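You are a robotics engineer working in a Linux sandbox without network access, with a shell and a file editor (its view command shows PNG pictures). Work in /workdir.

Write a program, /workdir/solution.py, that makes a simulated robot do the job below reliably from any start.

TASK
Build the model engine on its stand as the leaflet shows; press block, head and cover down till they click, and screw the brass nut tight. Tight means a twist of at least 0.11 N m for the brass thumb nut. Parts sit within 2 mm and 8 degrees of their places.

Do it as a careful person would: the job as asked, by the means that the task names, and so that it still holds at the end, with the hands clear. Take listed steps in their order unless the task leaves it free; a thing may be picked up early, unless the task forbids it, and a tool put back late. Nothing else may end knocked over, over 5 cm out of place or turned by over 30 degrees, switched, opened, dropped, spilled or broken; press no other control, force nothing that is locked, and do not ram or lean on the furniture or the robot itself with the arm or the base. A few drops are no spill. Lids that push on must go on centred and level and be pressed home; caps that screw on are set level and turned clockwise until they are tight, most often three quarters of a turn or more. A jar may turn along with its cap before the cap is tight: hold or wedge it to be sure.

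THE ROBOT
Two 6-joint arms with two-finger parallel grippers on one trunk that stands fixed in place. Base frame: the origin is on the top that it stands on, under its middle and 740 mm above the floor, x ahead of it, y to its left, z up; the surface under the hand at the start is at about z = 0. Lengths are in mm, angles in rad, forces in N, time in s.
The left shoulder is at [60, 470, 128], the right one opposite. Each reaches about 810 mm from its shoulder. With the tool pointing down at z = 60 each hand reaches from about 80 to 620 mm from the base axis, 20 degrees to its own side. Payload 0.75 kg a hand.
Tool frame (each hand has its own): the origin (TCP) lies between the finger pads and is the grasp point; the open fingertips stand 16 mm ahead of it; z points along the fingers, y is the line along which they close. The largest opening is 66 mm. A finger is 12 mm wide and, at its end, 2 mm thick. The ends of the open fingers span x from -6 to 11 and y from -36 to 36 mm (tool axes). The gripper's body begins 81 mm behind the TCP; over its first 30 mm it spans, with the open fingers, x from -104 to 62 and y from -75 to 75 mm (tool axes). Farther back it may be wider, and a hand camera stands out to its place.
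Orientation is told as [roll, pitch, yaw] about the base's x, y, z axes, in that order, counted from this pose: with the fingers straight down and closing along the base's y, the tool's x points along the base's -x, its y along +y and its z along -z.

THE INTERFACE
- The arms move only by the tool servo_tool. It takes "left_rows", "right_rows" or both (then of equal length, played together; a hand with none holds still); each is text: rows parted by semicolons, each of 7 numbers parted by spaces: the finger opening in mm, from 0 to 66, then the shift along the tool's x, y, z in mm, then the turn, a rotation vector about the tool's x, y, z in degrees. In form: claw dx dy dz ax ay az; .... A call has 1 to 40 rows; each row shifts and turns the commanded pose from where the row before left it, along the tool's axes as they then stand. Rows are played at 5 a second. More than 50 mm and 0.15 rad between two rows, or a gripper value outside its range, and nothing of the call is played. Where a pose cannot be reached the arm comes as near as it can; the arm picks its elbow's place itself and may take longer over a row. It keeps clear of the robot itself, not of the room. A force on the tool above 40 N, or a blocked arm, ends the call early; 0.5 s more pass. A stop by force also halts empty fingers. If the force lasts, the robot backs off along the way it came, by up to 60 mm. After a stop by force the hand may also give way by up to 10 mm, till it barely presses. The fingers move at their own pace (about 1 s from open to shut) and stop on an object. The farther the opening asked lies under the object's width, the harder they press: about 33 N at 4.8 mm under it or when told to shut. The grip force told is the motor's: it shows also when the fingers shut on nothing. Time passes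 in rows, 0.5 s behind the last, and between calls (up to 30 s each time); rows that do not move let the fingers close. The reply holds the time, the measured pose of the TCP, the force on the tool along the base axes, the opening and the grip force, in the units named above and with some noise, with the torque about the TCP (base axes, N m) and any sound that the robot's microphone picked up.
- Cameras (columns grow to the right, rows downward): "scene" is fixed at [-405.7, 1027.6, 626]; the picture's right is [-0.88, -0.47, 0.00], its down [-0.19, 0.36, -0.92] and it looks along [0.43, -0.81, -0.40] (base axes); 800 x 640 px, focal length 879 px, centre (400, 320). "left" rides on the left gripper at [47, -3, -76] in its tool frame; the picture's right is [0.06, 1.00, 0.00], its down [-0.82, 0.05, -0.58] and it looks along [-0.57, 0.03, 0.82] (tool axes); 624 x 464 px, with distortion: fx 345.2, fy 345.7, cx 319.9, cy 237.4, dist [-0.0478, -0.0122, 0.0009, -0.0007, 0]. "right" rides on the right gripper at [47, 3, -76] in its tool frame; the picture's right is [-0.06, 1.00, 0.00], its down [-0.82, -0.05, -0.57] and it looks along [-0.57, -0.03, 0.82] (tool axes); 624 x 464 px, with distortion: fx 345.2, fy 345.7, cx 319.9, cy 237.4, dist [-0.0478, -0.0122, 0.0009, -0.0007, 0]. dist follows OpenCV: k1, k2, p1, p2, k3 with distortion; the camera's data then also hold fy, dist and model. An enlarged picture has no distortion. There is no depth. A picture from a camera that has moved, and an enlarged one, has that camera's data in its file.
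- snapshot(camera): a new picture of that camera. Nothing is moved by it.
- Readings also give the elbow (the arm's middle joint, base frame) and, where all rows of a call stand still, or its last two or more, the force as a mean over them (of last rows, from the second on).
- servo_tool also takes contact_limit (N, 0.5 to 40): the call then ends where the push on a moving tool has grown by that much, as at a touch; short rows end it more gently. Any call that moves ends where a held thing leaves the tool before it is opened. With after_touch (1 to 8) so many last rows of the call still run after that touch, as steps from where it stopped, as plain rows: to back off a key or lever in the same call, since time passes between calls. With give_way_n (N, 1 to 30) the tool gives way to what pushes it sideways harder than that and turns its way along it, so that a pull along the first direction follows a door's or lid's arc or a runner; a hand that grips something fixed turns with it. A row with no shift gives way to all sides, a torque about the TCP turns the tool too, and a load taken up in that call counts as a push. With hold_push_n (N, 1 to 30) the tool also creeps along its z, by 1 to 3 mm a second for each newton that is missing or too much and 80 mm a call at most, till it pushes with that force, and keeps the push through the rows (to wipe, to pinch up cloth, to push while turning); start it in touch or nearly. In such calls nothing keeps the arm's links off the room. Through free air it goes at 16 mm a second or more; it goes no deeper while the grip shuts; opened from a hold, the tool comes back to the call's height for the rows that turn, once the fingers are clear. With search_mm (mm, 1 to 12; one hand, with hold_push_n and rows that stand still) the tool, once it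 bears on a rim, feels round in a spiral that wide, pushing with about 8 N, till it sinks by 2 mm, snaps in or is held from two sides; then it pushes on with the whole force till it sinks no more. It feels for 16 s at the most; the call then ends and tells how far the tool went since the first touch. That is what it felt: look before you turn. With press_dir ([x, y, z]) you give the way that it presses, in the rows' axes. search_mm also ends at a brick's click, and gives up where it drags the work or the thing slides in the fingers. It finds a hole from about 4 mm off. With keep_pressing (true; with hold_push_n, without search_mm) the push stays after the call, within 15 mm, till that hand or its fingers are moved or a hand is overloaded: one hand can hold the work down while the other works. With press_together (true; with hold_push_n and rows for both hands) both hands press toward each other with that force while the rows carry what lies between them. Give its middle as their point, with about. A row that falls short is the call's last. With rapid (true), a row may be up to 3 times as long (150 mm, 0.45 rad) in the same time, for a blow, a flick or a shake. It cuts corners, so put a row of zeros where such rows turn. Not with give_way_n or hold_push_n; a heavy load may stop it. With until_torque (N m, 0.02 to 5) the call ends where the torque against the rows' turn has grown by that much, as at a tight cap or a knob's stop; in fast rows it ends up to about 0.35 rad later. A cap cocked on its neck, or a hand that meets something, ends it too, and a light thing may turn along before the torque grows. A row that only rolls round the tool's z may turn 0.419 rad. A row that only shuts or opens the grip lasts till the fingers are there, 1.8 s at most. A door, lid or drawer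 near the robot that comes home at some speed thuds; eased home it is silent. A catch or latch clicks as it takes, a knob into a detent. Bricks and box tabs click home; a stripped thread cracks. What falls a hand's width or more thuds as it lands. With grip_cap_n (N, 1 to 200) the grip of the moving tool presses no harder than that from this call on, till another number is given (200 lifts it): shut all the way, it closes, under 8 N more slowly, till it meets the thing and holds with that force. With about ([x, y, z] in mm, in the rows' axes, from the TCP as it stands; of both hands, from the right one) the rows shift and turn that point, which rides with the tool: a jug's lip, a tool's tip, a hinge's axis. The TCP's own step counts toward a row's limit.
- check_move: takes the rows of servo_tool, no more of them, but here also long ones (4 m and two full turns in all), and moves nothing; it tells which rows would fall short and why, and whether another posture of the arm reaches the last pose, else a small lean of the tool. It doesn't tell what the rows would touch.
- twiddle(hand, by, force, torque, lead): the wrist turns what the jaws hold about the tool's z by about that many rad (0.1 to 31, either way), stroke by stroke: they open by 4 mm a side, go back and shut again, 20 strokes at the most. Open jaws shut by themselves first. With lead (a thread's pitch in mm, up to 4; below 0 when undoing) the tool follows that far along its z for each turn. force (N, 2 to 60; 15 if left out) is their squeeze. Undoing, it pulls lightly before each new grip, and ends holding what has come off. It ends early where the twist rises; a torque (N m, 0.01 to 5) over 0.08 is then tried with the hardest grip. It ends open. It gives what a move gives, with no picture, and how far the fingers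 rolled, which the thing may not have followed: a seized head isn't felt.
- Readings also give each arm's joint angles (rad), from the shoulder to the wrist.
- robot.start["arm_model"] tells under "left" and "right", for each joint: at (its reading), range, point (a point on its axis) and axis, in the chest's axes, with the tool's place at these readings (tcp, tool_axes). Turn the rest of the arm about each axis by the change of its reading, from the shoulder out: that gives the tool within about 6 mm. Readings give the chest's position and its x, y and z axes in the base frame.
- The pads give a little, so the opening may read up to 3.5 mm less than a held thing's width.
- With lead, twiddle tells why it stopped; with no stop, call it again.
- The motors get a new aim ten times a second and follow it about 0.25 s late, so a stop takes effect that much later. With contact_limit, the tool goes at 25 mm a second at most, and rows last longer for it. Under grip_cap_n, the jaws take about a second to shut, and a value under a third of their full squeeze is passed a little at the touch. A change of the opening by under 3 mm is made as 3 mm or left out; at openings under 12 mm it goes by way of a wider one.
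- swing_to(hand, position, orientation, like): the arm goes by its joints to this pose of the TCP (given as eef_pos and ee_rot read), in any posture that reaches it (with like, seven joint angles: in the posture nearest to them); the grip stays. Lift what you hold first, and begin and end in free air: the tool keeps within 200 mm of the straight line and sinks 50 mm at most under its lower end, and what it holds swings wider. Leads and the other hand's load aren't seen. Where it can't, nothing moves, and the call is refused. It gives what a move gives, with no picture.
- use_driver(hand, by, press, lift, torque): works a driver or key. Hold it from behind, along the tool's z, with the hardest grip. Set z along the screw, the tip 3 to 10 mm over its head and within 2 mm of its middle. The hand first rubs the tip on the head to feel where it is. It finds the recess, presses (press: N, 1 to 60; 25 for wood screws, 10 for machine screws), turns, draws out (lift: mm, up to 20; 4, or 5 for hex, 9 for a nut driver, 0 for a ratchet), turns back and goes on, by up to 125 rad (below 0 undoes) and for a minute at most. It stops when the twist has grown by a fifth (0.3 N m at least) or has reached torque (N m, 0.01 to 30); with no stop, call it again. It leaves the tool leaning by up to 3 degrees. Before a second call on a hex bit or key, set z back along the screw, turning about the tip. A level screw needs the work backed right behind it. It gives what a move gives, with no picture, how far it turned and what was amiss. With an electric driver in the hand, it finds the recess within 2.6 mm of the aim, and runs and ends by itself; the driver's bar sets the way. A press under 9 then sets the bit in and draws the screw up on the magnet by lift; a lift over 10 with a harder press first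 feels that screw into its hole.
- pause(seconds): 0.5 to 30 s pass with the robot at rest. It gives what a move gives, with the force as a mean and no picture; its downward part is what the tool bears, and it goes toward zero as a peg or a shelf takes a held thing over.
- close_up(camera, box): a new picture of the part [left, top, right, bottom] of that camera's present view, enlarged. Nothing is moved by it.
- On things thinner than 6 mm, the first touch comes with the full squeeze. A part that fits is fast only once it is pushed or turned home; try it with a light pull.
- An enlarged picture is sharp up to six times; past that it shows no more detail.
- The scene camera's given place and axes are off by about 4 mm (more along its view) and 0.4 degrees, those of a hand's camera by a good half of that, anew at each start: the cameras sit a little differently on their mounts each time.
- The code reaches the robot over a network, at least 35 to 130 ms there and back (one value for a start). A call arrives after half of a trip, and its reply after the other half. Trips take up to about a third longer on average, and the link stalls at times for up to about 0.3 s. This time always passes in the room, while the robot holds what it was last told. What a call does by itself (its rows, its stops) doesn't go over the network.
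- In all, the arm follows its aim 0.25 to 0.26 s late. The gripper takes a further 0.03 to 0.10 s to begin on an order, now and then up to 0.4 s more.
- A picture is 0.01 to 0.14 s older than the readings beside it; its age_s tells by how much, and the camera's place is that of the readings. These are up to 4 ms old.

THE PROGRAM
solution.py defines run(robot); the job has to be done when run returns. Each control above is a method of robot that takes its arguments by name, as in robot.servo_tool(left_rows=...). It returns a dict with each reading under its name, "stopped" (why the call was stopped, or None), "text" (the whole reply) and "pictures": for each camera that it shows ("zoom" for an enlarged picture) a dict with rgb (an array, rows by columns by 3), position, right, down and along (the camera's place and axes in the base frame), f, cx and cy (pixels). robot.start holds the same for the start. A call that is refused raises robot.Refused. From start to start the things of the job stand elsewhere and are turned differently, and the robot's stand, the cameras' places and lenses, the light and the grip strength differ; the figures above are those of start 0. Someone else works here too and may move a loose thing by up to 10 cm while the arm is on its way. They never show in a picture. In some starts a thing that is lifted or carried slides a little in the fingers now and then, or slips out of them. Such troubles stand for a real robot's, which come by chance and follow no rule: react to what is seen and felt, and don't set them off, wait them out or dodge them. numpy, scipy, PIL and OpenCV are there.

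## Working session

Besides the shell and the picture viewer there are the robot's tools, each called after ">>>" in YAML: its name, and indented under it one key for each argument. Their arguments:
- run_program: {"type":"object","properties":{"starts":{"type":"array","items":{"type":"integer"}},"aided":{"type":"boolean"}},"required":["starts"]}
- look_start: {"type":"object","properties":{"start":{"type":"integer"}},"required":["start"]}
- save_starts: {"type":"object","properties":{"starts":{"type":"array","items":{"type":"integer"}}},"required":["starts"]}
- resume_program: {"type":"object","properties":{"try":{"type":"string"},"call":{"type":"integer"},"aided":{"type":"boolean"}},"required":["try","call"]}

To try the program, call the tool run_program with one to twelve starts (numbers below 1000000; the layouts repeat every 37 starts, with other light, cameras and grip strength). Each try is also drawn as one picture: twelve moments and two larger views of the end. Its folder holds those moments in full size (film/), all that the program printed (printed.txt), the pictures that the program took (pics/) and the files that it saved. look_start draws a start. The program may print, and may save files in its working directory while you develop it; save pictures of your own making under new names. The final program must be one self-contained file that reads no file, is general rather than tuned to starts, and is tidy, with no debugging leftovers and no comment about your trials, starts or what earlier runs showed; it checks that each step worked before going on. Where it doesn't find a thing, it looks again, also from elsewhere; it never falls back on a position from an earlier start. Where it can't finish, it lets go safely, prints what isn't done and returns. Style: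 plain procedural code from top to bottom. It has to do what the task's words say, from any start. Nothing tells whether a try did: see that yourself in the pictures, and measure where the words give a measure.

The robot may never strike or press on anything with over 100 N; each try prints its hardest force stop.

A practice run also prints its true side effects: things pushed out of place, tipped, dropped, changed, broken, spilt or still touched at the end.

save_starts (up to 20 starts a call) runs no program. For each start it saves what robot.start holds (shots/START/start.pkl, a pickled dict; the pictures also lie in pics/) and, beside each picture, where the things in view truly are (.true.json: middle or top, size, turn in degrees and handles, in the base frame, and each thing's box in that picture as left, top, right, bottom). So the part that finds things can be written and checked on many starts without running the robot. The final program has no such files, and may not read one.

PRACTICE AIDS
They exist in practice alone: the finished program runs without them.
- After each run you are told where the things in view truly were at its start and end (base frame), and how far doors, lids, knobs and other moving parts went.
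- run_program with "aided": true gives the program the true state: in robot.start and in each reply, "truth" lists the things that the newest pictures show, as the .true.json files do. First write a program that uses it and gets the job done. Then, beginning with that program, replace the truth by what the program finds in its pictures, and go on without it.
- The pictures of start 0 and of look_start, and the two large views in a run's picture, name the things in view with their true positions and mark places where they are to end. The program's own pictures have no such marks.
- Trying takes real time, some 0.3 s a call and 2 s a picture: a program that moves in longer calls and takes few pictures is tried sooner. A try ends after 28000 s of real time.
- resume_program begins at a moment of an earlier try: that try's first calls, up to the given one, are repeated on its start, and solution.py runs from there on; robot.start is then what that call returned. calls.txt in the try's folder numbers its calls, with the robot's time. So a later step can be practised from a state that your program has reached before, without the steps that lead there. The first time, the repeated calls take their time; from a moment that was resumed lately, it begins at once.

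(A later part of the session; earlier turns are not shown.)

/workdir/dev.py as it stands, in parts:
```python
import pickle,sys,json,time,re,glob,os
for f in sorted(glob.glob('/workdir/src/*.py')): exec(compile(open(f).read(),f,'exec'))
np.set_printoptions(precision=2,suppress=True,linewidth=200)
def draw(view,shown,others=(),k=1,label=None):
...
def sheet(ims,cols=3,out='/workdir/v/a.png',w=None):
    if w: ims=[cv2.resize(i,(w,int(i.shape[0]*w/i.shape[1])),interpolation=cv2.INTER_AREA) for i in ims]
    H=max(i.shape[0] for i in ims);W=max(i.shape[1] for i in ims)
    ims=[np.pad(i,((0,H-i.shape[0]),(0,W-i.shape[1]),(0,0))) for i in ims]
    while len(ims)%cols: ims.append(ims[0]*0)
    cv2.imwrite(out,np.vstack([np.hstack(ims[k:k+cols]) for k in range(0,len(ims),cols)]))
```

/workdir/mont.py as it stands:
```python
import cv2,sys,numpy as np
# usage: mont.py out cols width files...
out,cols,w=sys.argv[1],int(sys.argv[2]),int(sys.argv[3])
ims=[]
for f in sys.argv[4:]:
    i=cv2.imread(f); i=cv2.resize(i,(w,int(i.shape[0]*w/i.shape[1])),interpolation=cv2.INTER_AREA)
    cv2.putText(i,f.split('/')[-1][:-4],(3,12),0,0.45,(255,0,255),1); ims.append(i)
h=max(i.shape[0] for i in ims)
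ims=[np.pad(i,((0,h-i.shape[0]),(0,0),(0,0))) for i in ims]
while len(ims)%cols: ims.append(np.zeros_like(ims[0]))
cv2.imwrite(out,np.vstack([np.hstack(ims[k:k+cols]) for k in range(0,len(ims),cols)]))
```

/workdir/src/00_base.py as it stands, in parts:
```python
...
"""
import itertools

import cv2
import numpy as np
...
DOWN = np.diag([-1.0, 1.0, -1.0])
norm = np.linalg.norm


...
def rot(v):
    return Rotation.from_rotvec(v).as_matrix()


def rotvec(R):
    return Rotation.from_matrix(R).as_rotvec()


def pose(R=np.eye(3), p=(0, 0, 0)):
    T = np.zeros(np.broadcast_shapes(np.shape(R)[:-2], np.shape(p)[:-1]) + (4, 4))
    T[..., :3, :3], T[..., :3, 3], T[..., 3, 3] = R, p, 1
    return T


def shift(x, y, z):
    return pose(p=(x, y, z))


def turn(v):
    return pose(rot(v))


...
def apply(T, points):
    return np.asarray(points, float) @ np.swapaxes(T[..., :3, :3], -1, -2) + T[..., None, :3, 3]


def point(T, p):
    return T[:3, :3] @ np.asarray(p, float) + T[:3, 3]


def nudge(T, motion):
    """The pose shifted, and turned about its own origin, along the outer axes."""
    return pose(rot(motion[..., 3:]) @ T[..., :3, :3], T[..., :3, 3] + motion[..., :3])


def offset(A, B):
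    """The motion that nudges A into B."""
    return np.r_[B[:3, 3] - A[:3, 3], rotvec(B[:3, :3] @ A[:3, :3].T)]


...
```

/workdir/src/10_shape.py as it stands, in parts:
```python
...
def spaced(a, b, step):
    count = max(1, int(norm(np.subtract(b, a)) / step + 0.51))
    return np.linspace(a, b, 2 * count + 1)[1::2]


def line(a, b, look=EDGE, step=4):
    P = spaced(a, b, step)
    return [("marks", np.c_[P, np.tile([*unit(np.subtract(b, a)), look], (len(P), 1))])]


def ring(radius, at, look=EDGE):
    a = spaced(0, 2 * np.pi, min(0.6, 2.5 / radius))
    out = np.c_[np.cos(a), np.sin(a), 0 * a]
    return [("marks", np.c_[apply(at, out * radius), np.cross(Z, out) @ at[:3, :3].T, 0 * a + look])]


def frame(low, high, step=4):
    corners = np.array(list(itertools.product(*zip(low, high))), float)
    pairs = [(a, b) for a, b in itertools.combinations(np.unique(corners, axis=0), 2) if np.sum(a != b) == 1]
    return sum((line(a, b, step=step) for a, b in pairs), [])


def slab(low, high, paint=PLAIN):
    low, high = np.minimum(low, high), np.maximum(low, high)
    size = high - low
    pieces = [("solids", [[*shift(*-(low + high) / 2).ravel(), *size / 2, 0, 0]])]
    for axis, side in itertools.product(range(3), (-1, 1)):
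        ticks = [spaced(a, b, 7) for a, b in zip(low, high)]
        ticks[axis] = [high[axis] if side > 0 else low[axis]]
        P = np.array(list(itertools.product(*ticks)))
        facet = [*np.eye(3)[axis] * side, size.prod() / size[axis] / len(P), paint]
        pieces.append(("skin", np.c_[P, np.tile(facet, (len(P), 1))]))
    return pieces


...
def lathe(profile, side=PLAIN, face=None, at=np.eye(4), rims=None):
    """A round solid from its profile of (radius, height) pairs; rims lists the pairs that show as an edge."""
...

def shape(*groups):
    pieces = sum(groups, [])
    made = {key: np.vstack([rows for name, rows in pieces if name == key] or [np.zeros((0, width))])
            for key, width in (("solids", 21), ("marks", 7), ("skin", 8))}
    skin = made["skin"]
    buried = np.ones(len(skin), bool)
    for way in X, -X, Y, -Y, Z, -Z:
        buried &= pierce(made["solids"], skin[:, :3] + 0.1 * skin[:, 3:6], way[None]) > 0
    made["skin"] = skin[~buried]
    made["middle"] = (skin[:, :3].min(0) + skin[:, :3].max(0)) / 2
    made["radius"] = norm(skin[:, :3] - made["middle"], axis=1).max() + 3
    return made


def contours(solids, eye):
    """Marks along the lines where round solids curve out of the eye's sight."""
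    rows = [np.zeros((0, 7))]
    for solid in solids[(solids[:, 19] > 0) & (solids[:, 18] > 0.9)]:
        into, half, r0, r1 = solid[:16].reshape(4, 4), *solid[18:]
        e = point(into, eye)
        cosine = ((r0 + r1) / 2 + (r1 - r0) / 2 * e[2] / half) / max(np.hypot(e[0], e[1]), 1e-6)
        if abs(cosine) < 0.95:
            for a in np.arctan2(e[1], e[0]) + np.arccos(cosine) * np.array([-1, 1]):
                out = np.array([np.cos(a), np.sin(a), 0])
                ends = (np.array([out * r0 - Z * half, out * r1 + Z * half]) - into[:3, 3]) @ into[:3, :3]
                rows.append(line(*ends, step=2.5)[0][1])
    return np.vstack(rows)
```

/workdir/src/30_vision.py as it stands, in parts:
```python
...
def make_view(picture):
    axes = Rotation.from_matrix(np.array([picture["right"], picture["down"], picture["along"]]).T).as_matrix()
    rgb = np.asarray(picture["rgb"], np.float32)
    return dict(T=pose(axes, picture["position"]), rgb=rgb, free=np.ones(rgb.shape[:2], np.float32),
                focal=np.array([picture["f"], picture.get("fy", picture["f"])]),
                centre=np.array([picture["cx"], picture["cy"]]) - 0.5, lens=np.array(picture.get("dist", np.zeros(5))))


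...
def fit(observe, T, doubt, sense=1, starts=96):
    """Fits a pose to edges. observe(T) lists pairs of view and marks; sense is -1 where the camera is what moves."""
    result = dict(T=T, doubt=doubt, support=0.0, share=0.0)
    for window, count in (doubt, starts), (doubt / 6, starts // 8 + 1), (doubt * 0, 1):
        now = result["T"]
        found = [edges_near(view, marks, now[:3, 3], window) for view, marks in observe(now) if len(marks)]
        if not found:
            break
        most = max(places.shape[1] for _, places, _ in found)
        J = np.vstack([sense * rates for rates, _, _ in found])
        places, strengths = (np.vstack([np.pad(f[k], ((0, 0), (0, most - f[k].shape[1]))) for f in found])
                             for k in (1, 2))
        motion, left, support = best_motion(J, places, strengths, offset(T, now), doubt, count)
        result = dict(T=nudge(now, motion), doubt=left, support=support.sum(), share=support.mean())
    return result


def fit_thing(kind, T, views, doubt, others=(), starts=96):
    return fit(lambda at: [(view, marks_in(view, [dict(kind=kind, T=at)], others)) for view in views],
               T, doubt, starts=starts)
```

View /workdir/v/b.png

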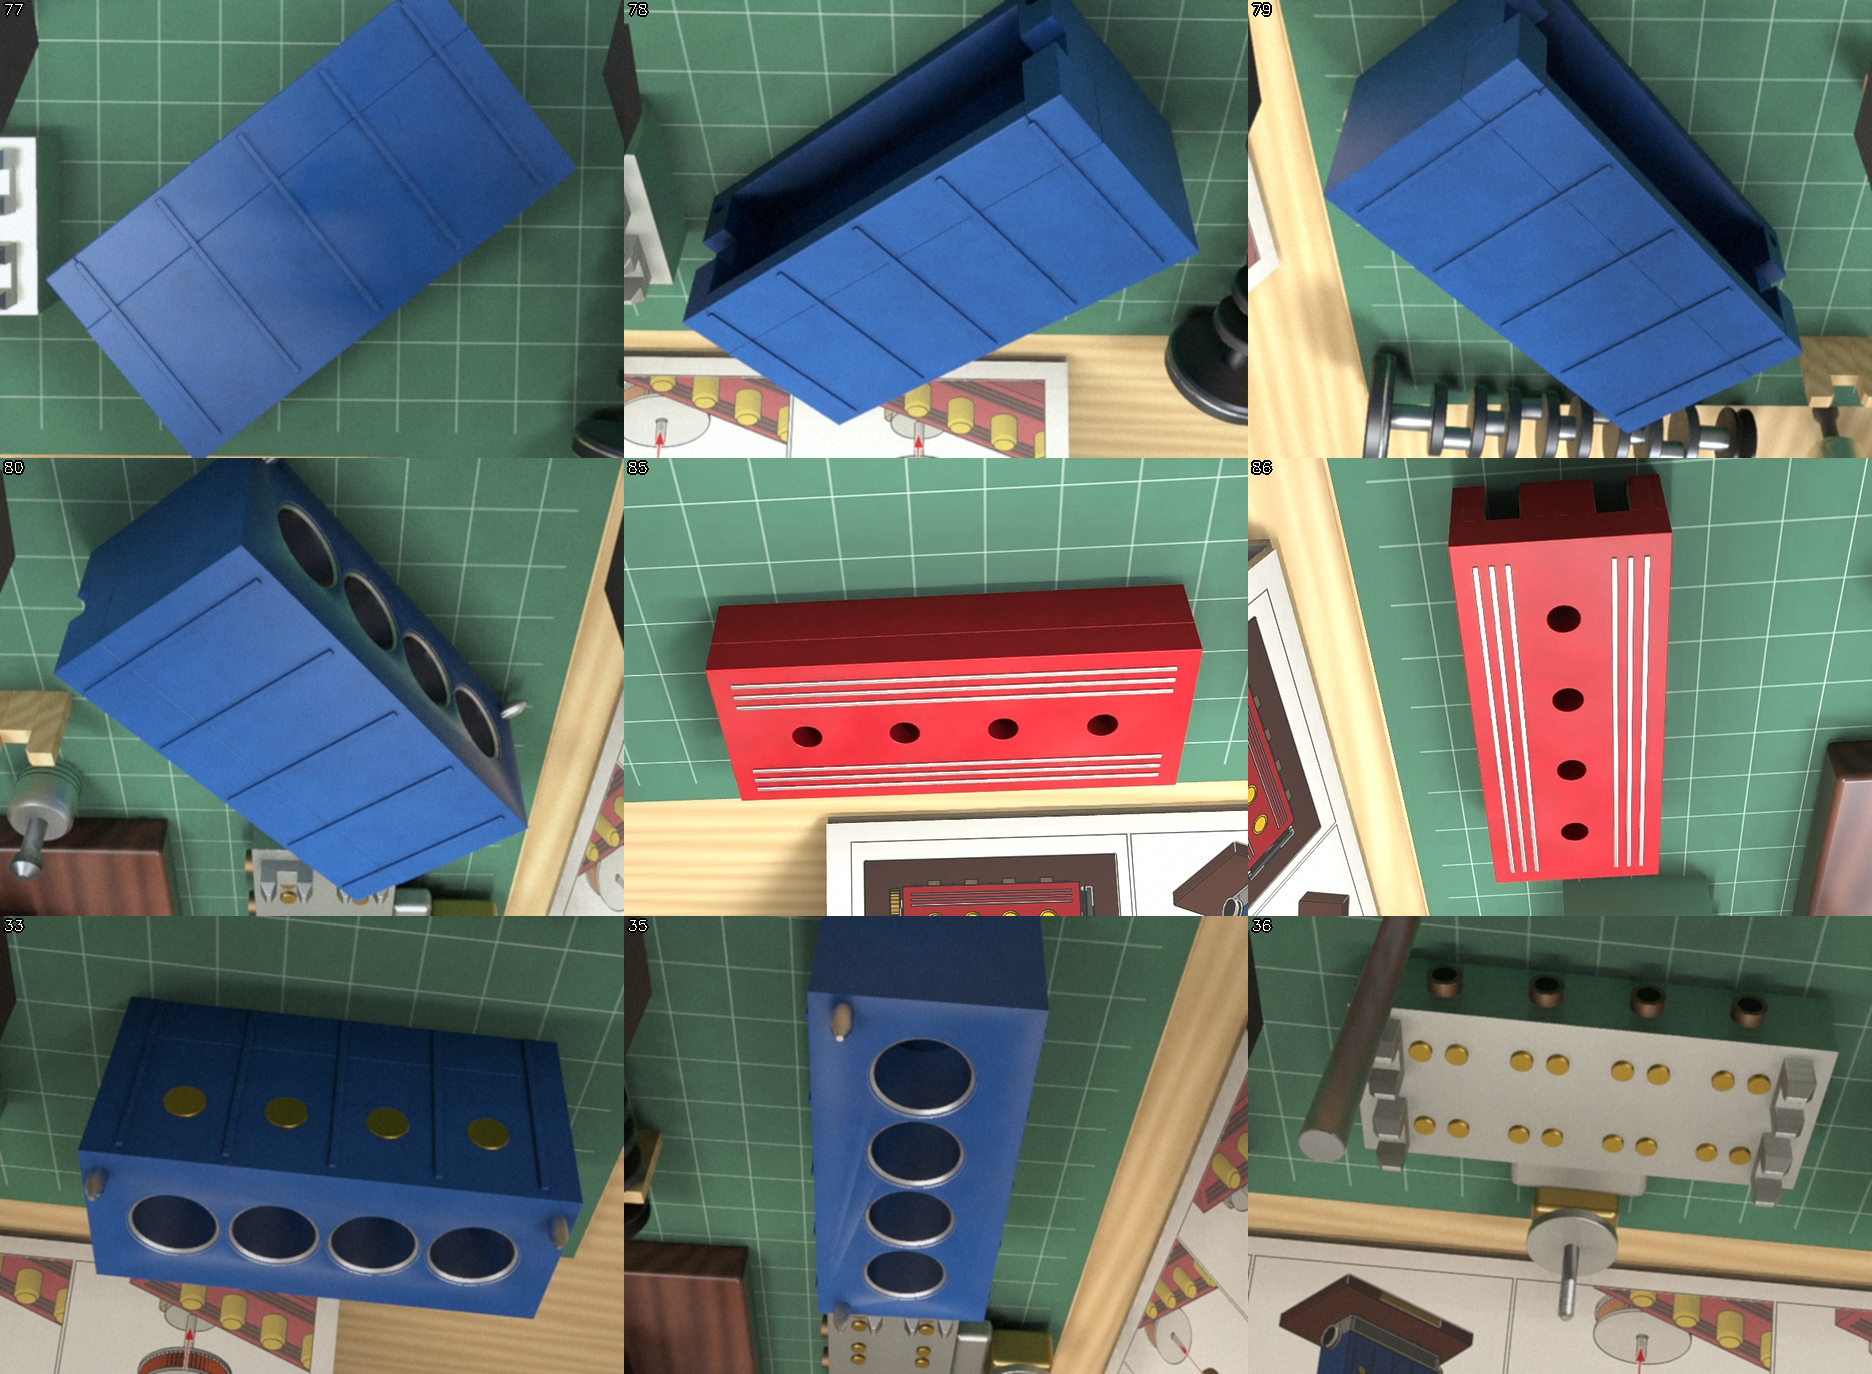

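```bash
cd /workdir
cat > src/20_parts.py <<'E'
# ---------------------------------------------------------------------------------------------------------------------
# The kit. The world's frame is the mat's: origin in the middle of its top, x to the robot's right, y away from it.
# Round parts have their axis along their own z.
# ---------------------------------------------------------------------------------------------------------------------

MAT = np.array([318.0, 148.0])
TABLE = -10.0
BORES = (-42, -14, 14, 42)
SIDES = (-1, 1)
CORNERS = list(itertools.product(SIDES, SIDES))
RACKS = dict(piston=[(x, -108, 27) for x in (-285, -237, -189, -141)], boot=[(x, -118, 13) for x in (135, 177, 219, 261)])
SUMP = shift(0, -72, 58)


def dowels(z):
    return sum((lathe([(2.5, z), (2.5, z + 5), (0.7, z + 9)], STEEL, at=shift(s * 61, -19, 0)) for s in SIDES), [])


def mat_shape():
    pitch = MAT / (16, 7.5)
    grid = [line((x, -118, 0), (x, 138, 0), LIGHT_LINE, 9.9) for x in np.arange(-15, 16) * pitch[0]]
    grid += [line((-298 if y > -118 else -100, y, 0), (298, y, 0), LIGHT_LINE, 9.9) for y in np.arange(-6.5, 7) * pitch[1]]
    racks = [box((-303, -122, 0), (-123, -94, 27), WOOD), box((119.5, -131, 0), (277, -105, 13), WOOD)]
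    racks += [ring(radius, shift(*p)) for kind, radius in (("piston", 6.4), ("boot", 4.5)) for p in RACKS[kind]]
    cradles = [(x, -35, 5.5, 13, 19, 29) for x in (-279, -157)]
    cradles += [(x, y, 3.5, 10, 11, 19) for x in (150, 260) for y in (-62, -12)]
    for x, y, gap, wide, bed, top in cradles:
        racks += [slab((x - 4, y - gap, 0), (x + 4, y + gap, bed), WOOD)]
        racks += [slab((x - 4, y + s * gap, 0), (x + 4, y + s * wide, top), WOOD) for s in SIDES]
    return shape(frame((*-MAT, 0), (*MAT, 0), 5), *grid, *racks)


def stand_shape():
    ends = [box((s * 56, t * 6.7, -18), (s * 66, t * 27, 0)) for s, t in CORNERS]
    walls = [box((-56, s * 21, -18), (56, s * 27, 0)) for s in SIDES]
    return shape(slab((-95, -48, -58), (95, 78, -41.3)), frame((-95, -48, -41.3), (95, 78, -41.3)),
                 slab((-66, -28, -41), (66, 28, -18)), rod(3.5, -41, 74, at=shift(0, 58, 0)), *ends, *walls, dowels(0))


def crank_shape():
    webs = [rod(13.6, x + s * 7.5 - 2.25, x + s * 7.5 + 2.25, DARK) for x in BORES for s in SIDES]
    return shape(rod(22.7, -76, -68, DARK), lathe([(12.9, 67.3), (10.9, 72), (12.9, 76)], DARK, rims=(0, 2)),
                 rod(5, -68, -52, STEEL, rims=()), rod(5, 52, 67.3, STEEL, rims=()), *webs)


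def cam_shape():
    lobes = [rod(4.7, x + s * 3.5 - 2, x + s * 3.5 + 2, DARK) for x in BORES for s in SIDES]
    collars = [rod(6.2, s * 49.5 - 1.5, s * 49.5 + 1.5, STEEL) for s in SIDES]
    return shape(rod(3, -59.4, 68, STEEL), rod(11.2, 68, 76, BRASS), *lobes, *collars)


def block_shape():
    bores = [ring(12.4, shift(x, 0, 66)) for x in BORES]
    plugs = [rod(5.7, 27, 27.8, BRASS, at=shift(x, 0, 42) @ turn(X * np.pi / 2), rims=(1,)) for x in BORES]
    return shape(box((-66, -27, 0), (66, 27, 66), BLUE), frame((-56, -21, 0), (56, 21, 0)), *bores, *plugs, dowels(66))


def head_shape():
    tappets = [rod(3.1, 24, 26, BRASS, at=shift(x + s * 5, t * 14, 0), rims=(1,)) for x in BORES for s, t in CORNERS]
    forks = [slab((s * 52, t * 14 + u * 3.4, 24), (s * 58, t * 14 + u * 9, 39), STEEL) for s, t in CORNERS for u in SIDES]
    stud = shift(0, 58, 0)
    return shape(box((-66, -27, 0), (66, 27, 24), STEEL), slab((-21, 27, 6), (21, 44, 20), STEEL),
                 slab((-13, 45, 8), (13, 71, 28), BRASS), rod(14, 28, 30, STEEL, GREY, stud, rims=(1,)),
                 rod(2.4, 30, 57, STEEL, at=stud, rims=()), *tappets, *forks)


def cover_shape():
    holes = [ring(4.3, shift(x, 0, 28)) for x in BORES]
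    stripes = [line((-60, s * y + t * 0.6, 28.6), (60, s * y + t * 0.6, 28.6), step=12)
               for s, t in CORNERS for y in (13, 17, 21)]
    notches = [frame((66, s * 9.5, 0), (66, s * 18.5, 18), 2) for s in SIDES]
    return shape(box((-66, -27, 0), (66, 27, 28), RED), *holes, *stripes, *notches)


def piston_shape():
    return shape(lathe([(10, 1), (11.6, 3), (11.6, 22.2), (10.9, 23)], STEEL, rims=(0, 3)),
                 lathe([(2, -23), (5.4, -20), (5.4, -17.5), (3.3, -14.5), (3.3, 1)], DARK, rims=(0, 1)),
                 *[ring(11.6, shift(0, 0, z), DARK_LINE) for z in (15, 17.5, 20)])


def boot_shape():
    return shape(lathe([(7, -2.4), (7, 10.9), (5.5, 13)], YELLOW),
                 lathe([(2.2, -12.8), (4, -10.3), (4, -2.4)], GREY, rims=(0, 2)))


def cleaner_shape():
    return shape(rod(25, -7, -5, STEEL, GREY), rod(24, -5, 5, ORANGE, rims=()), rod(25, 5, 7, STEEL, GREY),
                 *[ring(3, shift(0, 0, s * 7)) for s in SIDES])


def nut_shape():
    return shape(lathe([(12.4, -2.5), (13, -1.8), (13, 5.7), (12.4, 6.5)], BRASS, rims=(1, 3)),
                 rod(6, -6.5, -2.5, BRASS, rims=(0,)), *[ring(2.8, shift(0, 0, s * 6.5)) for s in SIDES])


SHAPES = dict(mat=mat_shape(), stand=stand_shape(), crank=crank_shape(), block=block_shape(), piston=piston_shape(),
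              head=head_shape(), cam=cam_shape(), cover=cover_shape(), boot=boot_shape(), cleaner=cleaner_shape(),
              nut=nut_shape())


E
cat > t1.py <<'E'
exec(open('dev.py').read())
s=pickle.load(open('shots/0/start.pkl','rb')); print(np.array(s['arm_model']['left']['range']).T, np.array(s['arm_model']['right']['range']).T, s['arm_model']['left']['axis'],s['arm_model']['right']['axis'],s.keys())
ims=[]
for i in range(0,40):
    s=pickle.load(open(f'shots/{i}/start.pkl','rb'))
    v=make_view(s['pictures'][['left','right'][i%2]]); ims.append(draw(v,[],label=str(i)))
sheet(ims,8,w=234)
E
time python t1.py
```

```text
[[-3.05 -1.82  0.    0.03 -3.05 -1.83 -3.05]
 [ 3.05  1.22  0.    3.11  3.05  2.2   3.05]] [[-3.05 -1.82  0.    0.03 -3.05 -1.83 -3.05]
 [ 3.05  1.22  0.    3.11  3.05  2.2   3.05]] [[0.0, 0.0, -1.0], [0.7752, 0.6318, 0.0], [0.0, 0.0, 0.0], [0.7752, 0.6318, 0.0], [-0.6307, 0.7739, -0.0569], [0.7752, 0.6317, -0.0009], [0.0106, -0.0116, 0.9999]] [[0.0, 0.0, 1.0], [-0.7696, 0.6385, 0.0], [0.0, 0.0, 0.0], [-0.7696, 0.6385, 0.0], [0.6381, 0.7691, 0.0372], [-0.7697, 0.6385, 0.0012], [-0.0096, -0.0097, -0.9999]] dict_keys(['stopped', 'text', 't', 'left_eef_pos', 'left_ee_rot', 'left_ft_force', 'left_torque', 'left_width', 'left_grip_force', 'left_joint angles', 'left_elbow', 'right_eef_pos', 'right_ee_rot', 'right_ft_force', 'right_torque', 'right_width', 'right_grip_force', 'right_joint angles', 'right_elbow', 'chest position', 'chest axes', 'pictures', 'arm_model'])
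real	0m0.899s
user	0m0.966s
sys	0m0.100s
```

View /workdir/v/a.png

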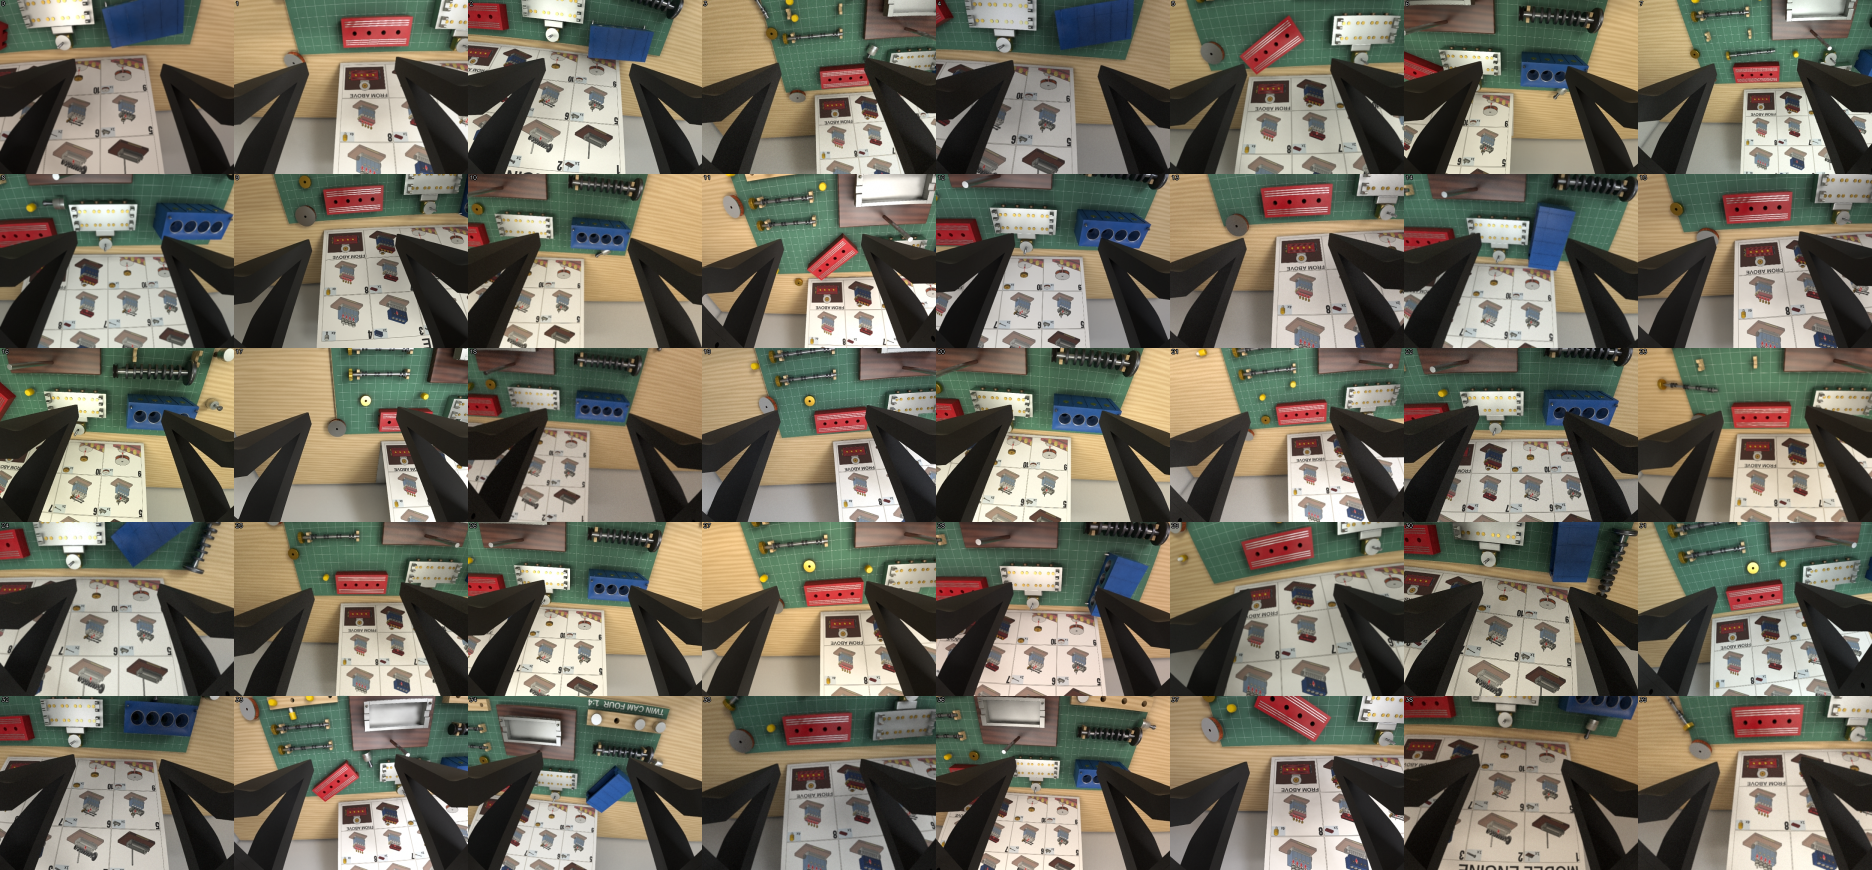

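```bash
cd /workdir && cat > t1.py <<'E'
exec(open('dev.py').read())
R=[]
for i in range(0,40):
    s=pickle.load(open(f'shots/{i}/start.pkl','rb'))
    for h in('left','right'):
        rgb=cv2.blur(s['pictures'][h]['rgb'].astype(np.float32),(3,3))[:200]+1;L=np.log(rgb);u=L[...,0]-L[...,1];w=L[...,2]-L[...,1]
        g=(u<-.2)&(w<.1)&(w>-.55)&(rgb[...,1]>30);wd=(u>0)&(u<.35)&(w<-.2)&(w>-.7)&(rgb[...,1]>1.2*np.median(rgb[g][:,1]))
        R.append([*np.median(rgb[g],0),*np.median(rgb[wd],0),np.median(u[g]),np.median(w[g]),np.median(u[wd]),np.median(w[wd]),u[g].std(),w[g].std(),u[wd].std(),w[wd].std(),np.log(np.median(rgb[wd][:,1])/np.median(rgb[g][:,1])),*s[h+'_eef_pos']])
R=np.array(R)
for f in(np.min,np.mean,np.max,np.std): print(f(R,0))
print(np.std(R[:,6]-R[:,8]),np.std(R[:,7]-R[:,9]))
E
time python t1.py; cat exp4.py | head -70
```

```text
[  43.78   60.78   45.78  138.56  120.44   83.     -0.44   -0.28    0.08   -0.4     0.03    0.02    0.01    0.02    0.29  266.   -264.7   228.5 ]
[ 66.54  95.69  77.92 187.17 159.92 116.09  -0.36  -0.21   0.16  -0.32   0.04   0.03   0.02   0.04   0.52 320.72 -13.   244.29]
[ 91.33 126.67 101.89 254.67 222.67 165.11  -0.3   -0.13   0.22  -0.23   0.05   0.04   0.05   0.07   0.74 361.7  177.3  296.6 ]
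[ 11.05  15.38  12.62  21.77  18.39  14.03   0.03   0.03   0.03   0.04   0.     0.01   0.01   0.01   0.14  17.81 138.81  20.49]
0.014446244443500931 0.013878989728068785
import pickle, os, time, sys
def run(robot):
    np.seterr(all='ignore')
    log=[('start',{}, robot.start)]
    def call(name,**k):
        r=getattr(robot,name)(**k)
        log.append((name,k,r)); return r
    H=('left','right')
    M={h:model(robot.start,h) for h in H}; C={h:read_pose(robot.start,h) for h in H}
    def go(h,G,claw=66):
        q0,q1=ik(M[h],C[h]),ik(M[h],G)
        for n in range(1,80):
            Ts=[fk(M[h],q0+(q1-q0)*i/n) for i in range(n+1)]
            rows=sum([rows_between(a,b,claw,step=40) for a,b in zip(Ts,Ts[1:])],[])
            if len(rows)==n: break
        rows+=['%f 0 0 0 0 0 0'%claw]
        for k in range(0,len(rows),40): r=call('servo_tool',**{h+'_rows':';'.join(rows[k:k+40])})
        C[h]=G
        if r['stopped']:
            print(r['stopped']); C[h]=read_pose(r,h)
    def snap(h,c=None,rad=80):
        r=call('snapshot',camera=h)
        if c is not None:
            cam=camera(r['pictures'][h]); u,v=project(cam,np.array(c,float)); w=min(300,rad*345/np.linalg.norm(cam['T'][:3,3]-c))
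            u=np.clip(u,w,623-w);v=np.clip(v,w*.74,463-w*.74)
            call('close_up',camera=h,box=[int(u-w),int(v-w*.74),int(u+w),int(v+w*.74)])
    def lookpose(c,dist,az,el):
        R=rot(Z*az)@rot(Y*(el-np.pi/2+.66))@DOWN
        d=R@unit(np.array([-.61,0,.79]))
        return pose(R,c-d*dist-R@[47,0,-76])
    # gripper portrait
    go('right',pose(DOWN,[300,-200,250]))
    c=np.array([300,130,290]); go('right',lookpose(c,330,np.pi/2,0))
    for az,claw in((0,66),(-np.pi/2,66),(-np.pi/2,23),(-np.pi/2,0)):
        go('left',pose(rot(Z*az)@DOWN,[300,130,260]),claw); call('pause',seconds=1); snap('right',c+[0,0,50],170); snap('right',c-[0,0,10],70); snap('left')
    home={'left':pose(DOWN,[300,300,230]),'right':pose(DOWN,[300,-300,230])}
    for h in H: go(h,home[h])
    T=[(t['name'],np.array(t['centre']),max(t['size'])*.6+12) for t in robot.start['truth'] if 'engine' not in t['name']]
    hd=[c for n,c,_ in T if n=='cylinder head'][0]
    T.append(('stand',hd+[-160,-40,10],100))
    for n,c,rad in T:
      for h in (H if n in('stand','cylinder head') else ['left' if c[1]>0 else 'right']):
        k=0
        for az,el in((0,1.45),(0,.7),(1.57,.75),(-1.57,.75),(2.6,.9),(-2.6,.9)):
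            G=lookpose(c,270 if rad>60 else 230,az,el); G[2,3]=max(G[2,3],175); q=ik(M[h],G); w=G[:3,3]-200*G[:3,2]
            if not np.isfinite(q).all() or abs(q[5])>2.9 or not .3<q[4]<2.15 or q[1]<-.45 or (w[0]<110 and abs(w[1])<130) or w[0]>hd[0]+60 or (rad<60 and k>=2): continue
            go(h,G); log.append(('note',dict(name=n,c=c),{})); snap(h,c,rad); k+=1
        go(h,home[h])
    pickle.dump(log,open('log.pkl','wb'))
real	0m1.433s
user	0m1.431s
sys	0m0.191s
```

```bash
cd /workdir && python - <<'E'
import re,glob
for f in glob.glob('src/*.py')+['dev.py']:
    s=open(f).read()
    s=re.sub(r'\b(view|thing|form|result)\[["\'](\w+)["\']\]',r'\1.\2',s)
    s=s.replace('return dict(T=pose(axes','return Record(T=pose(axes').replace('result = dict(','result = Record(').replace('[dict(kind=kind, T=at)]','[Record(kind=kind, T=at)]')
    s=s.replace('import itertools\n','import itertools\nfrom types import SimpleNamespace as Record\n')
    open(f,'w').write(s)
s=open('src/00_base.py').read()
s=s.replace('''    return Rotation.from_rotvec(v).as_matrix()
''','''    return Rotation.from_rotvec(np.nan_to_num(v).reshape(-1, 3)).as_matrix().reshape(np.shape(v) + (3,))
''').replace('''    return Rotation.from_matrix(R).as_rotvec()
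''','''    return Rotation.from_matrix(R.reshape(-1, 3, 3)).as_rotvec().reshape(R.shape[:-1])
''').replace('''    return T[:3, :3] @ np.asarray(p, float) + T[:3, 3]
''','''    return T[..., :3, :3] @ np.asarray(p, float) + T[..., :3, 3]
''').replace('''    return np.r_[B[:3, 3] - A[:3, 3], rotvec(B[:3, :3] @ A[:3, :3].T)]
''','''    return np.concatenate([(B - A)[..., :3, 3], rotvec(B[..., :3, :3] @ np.swapaxes(A[..., :3, :3], -1, -2))], -1)
''')
s+='''def climb(score, T, doubt, rounds, count):
    """Seeks the best pose by drawing ever closer round the best guesses. score rates many poses at once."""
    for _ in range(rounds):
        motions = DICE.normal(size=(count, 6)) @ np.linalg.cholesky(doubt).T
        best = motions[np.argsort(-score(nudge(T, motions)))[:count // 6]]
        T, doubt = nudge(T, best.mean(0)), 0.3 * doubt + 0.7 * best.T @ best / len(best)
    return T


'''
s=s.replace('norm = np.linalg.norm\n','DICE = np.random.default_rng(1)\nnorm = np.linalg.norm\n')
open('src/00_base.py','w').write(s)
s=open('src/10_shape.py').read()
a=s.index('def shape(');b=s.index('def contours')
s=s[:a]+'''def distance(solids, points):
    """How far each point is outside the solids."""
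    p = apply(solids[:, :16].reshape(-1, 4, 4), points)
    beyond = abs(p) - solids[:, None, 16:19]
    turned = solids[:, 19] > 0
    beyond[turned, :, 0] = np.hypot(p[turned, :, 0], p[turned, :, 1]) - solids[turned, 16:17]
    beyond[turned, :, 1] = -np.inf
    return (norm(np.maximum(beyond, 0), axis=-1) + np.minimum(beyond.max(-1), 0)).min(0)


def shape(*groups):
    solids, marks, skin = (np.vstack([rows for name, rows in sum(groups, []) if name == key] + [np.zeros((0, width))])
                           for key, width in (("solids", 21), ("marks", 7), ("skin", 8)))
    skin = DICE.permutation(skin[distance(solids, skin[:, :3] + 2.1 * skin[:, 3:6]) > 0])
    middle = (skin[:, :3].min(0) + skin[:, :3].max(0)) / 2
    return Record(solids=solids, marks=marks, skin=skin, middle=middle, radius=norm(skin[:, :3] - middle, axis=1).max() + 3)


'''+s[b:]
s=s.replace('ticks = [spaced(a, b, 7) for','ticks = [spaced(a, b, max(6, (b - a) / 25)) for')
open('src/10_shape.py','w').write(s)
E
cat > t1.py <<'E'
exec(open('dev.py').read())
import scipy; print(scipy.__version__,np.__version__,cv2.__version__)
print({k:(len(s.solids),len(s.marks),len(s.skin)) for k,s in SHAPES.items()})
for i in range(0,40):
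    d={}
    for f in glob.glob(f'shots/{i}/**/*.true.json',recursive=True):
        j=json.load(open(f))
        for t in (j if isinstance(j,list) else j.get('things',j)):
            d[t['name']]=t
    r=[(k[7:],v['centre'],v['size'],v['yaw']) for k,v in d.items() if 'leaflet' in k or 'board' in k]
    if r: print(i,r)
E
python t1.py; ls shots/0 shots/0/pics; python mont.py v/a.png 4 460 shots/{1,2,3,5,6,7,8,9,10,11,12,13}/pics/*scene.png
```

```text
1.16.1 2.3.5 4.12.0
{'mat': (20, 2538, 1094), 'stand': (13, 728, 2179), 'crank': (13, 722, 1528), 'block': (9, 574, 1208), 'piston': (7, 163, 255), 'head': (29, 407, 1172), 'cam': (12, 332, 412), 'cover': (1, 436, 706), 'boot': (4, 70, 111), 'cleaner': (3, 272, 847), 'nut': (4, 99, 197)}
0 [('leaflet', [492.0, 13.0, 133.0], [420.0, 193.0, 265.0], -89.0)]
4 [('leaflet', [492.0, -12.0, 133.0], [420.0, 193.0, 265.0], -91.0), ('project board', [220.0, 5.0, 20.0], [640.0, 300.0, 39.0], -90.0)]
5 [('leaflet', [543.0, -11.0, 133.0], [420.0, 193.0, 265.0], -91.0)]
9 [('leaflet', [496.0, -15.0, 133.0], [420.0, 193.0, 265.0], -91.0)]
15 [('leaflet', [491.0, 17.0, 133.0], [420.0, 193.0, 265.0], -89.0)]
30 [('leaflet', [490.0, 25.0, 133.0], [420.0, 193.0, 265.0], -92.0)]
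32 [('leaflet', [495.0, 40.0, 133.0], [420.0, 193.0, 265.0], -89.0)]
37 [('leaflet', [492.0, 13.0, 133.0], [420.0, 193.0, 265.0], -89.0)]
38 [('leaflet', [491.0, -7.0, 133.0], [420.0, 193.0, 265.0], -90.0), ('project board', [220.0, 5.0, 20.0], [640.0, 300.0, 39.0], -90.0)]
39 [('leaflet', [485.0, 5.0, 133.0], [420.0, 193.0, 265.0], -90.0), ('project board', [220.0, 5.0, 20.0], [640.0, 300.0, 39.0], -90.0)]
shots/0:
pics
start.pkl

shots/0/pics:
000_left.json
000_left.png
000_left.true.json
000_right.json
000_right.png
000_right.true.json
000_scene.json
000_scene.png
000_scene.true.json
```

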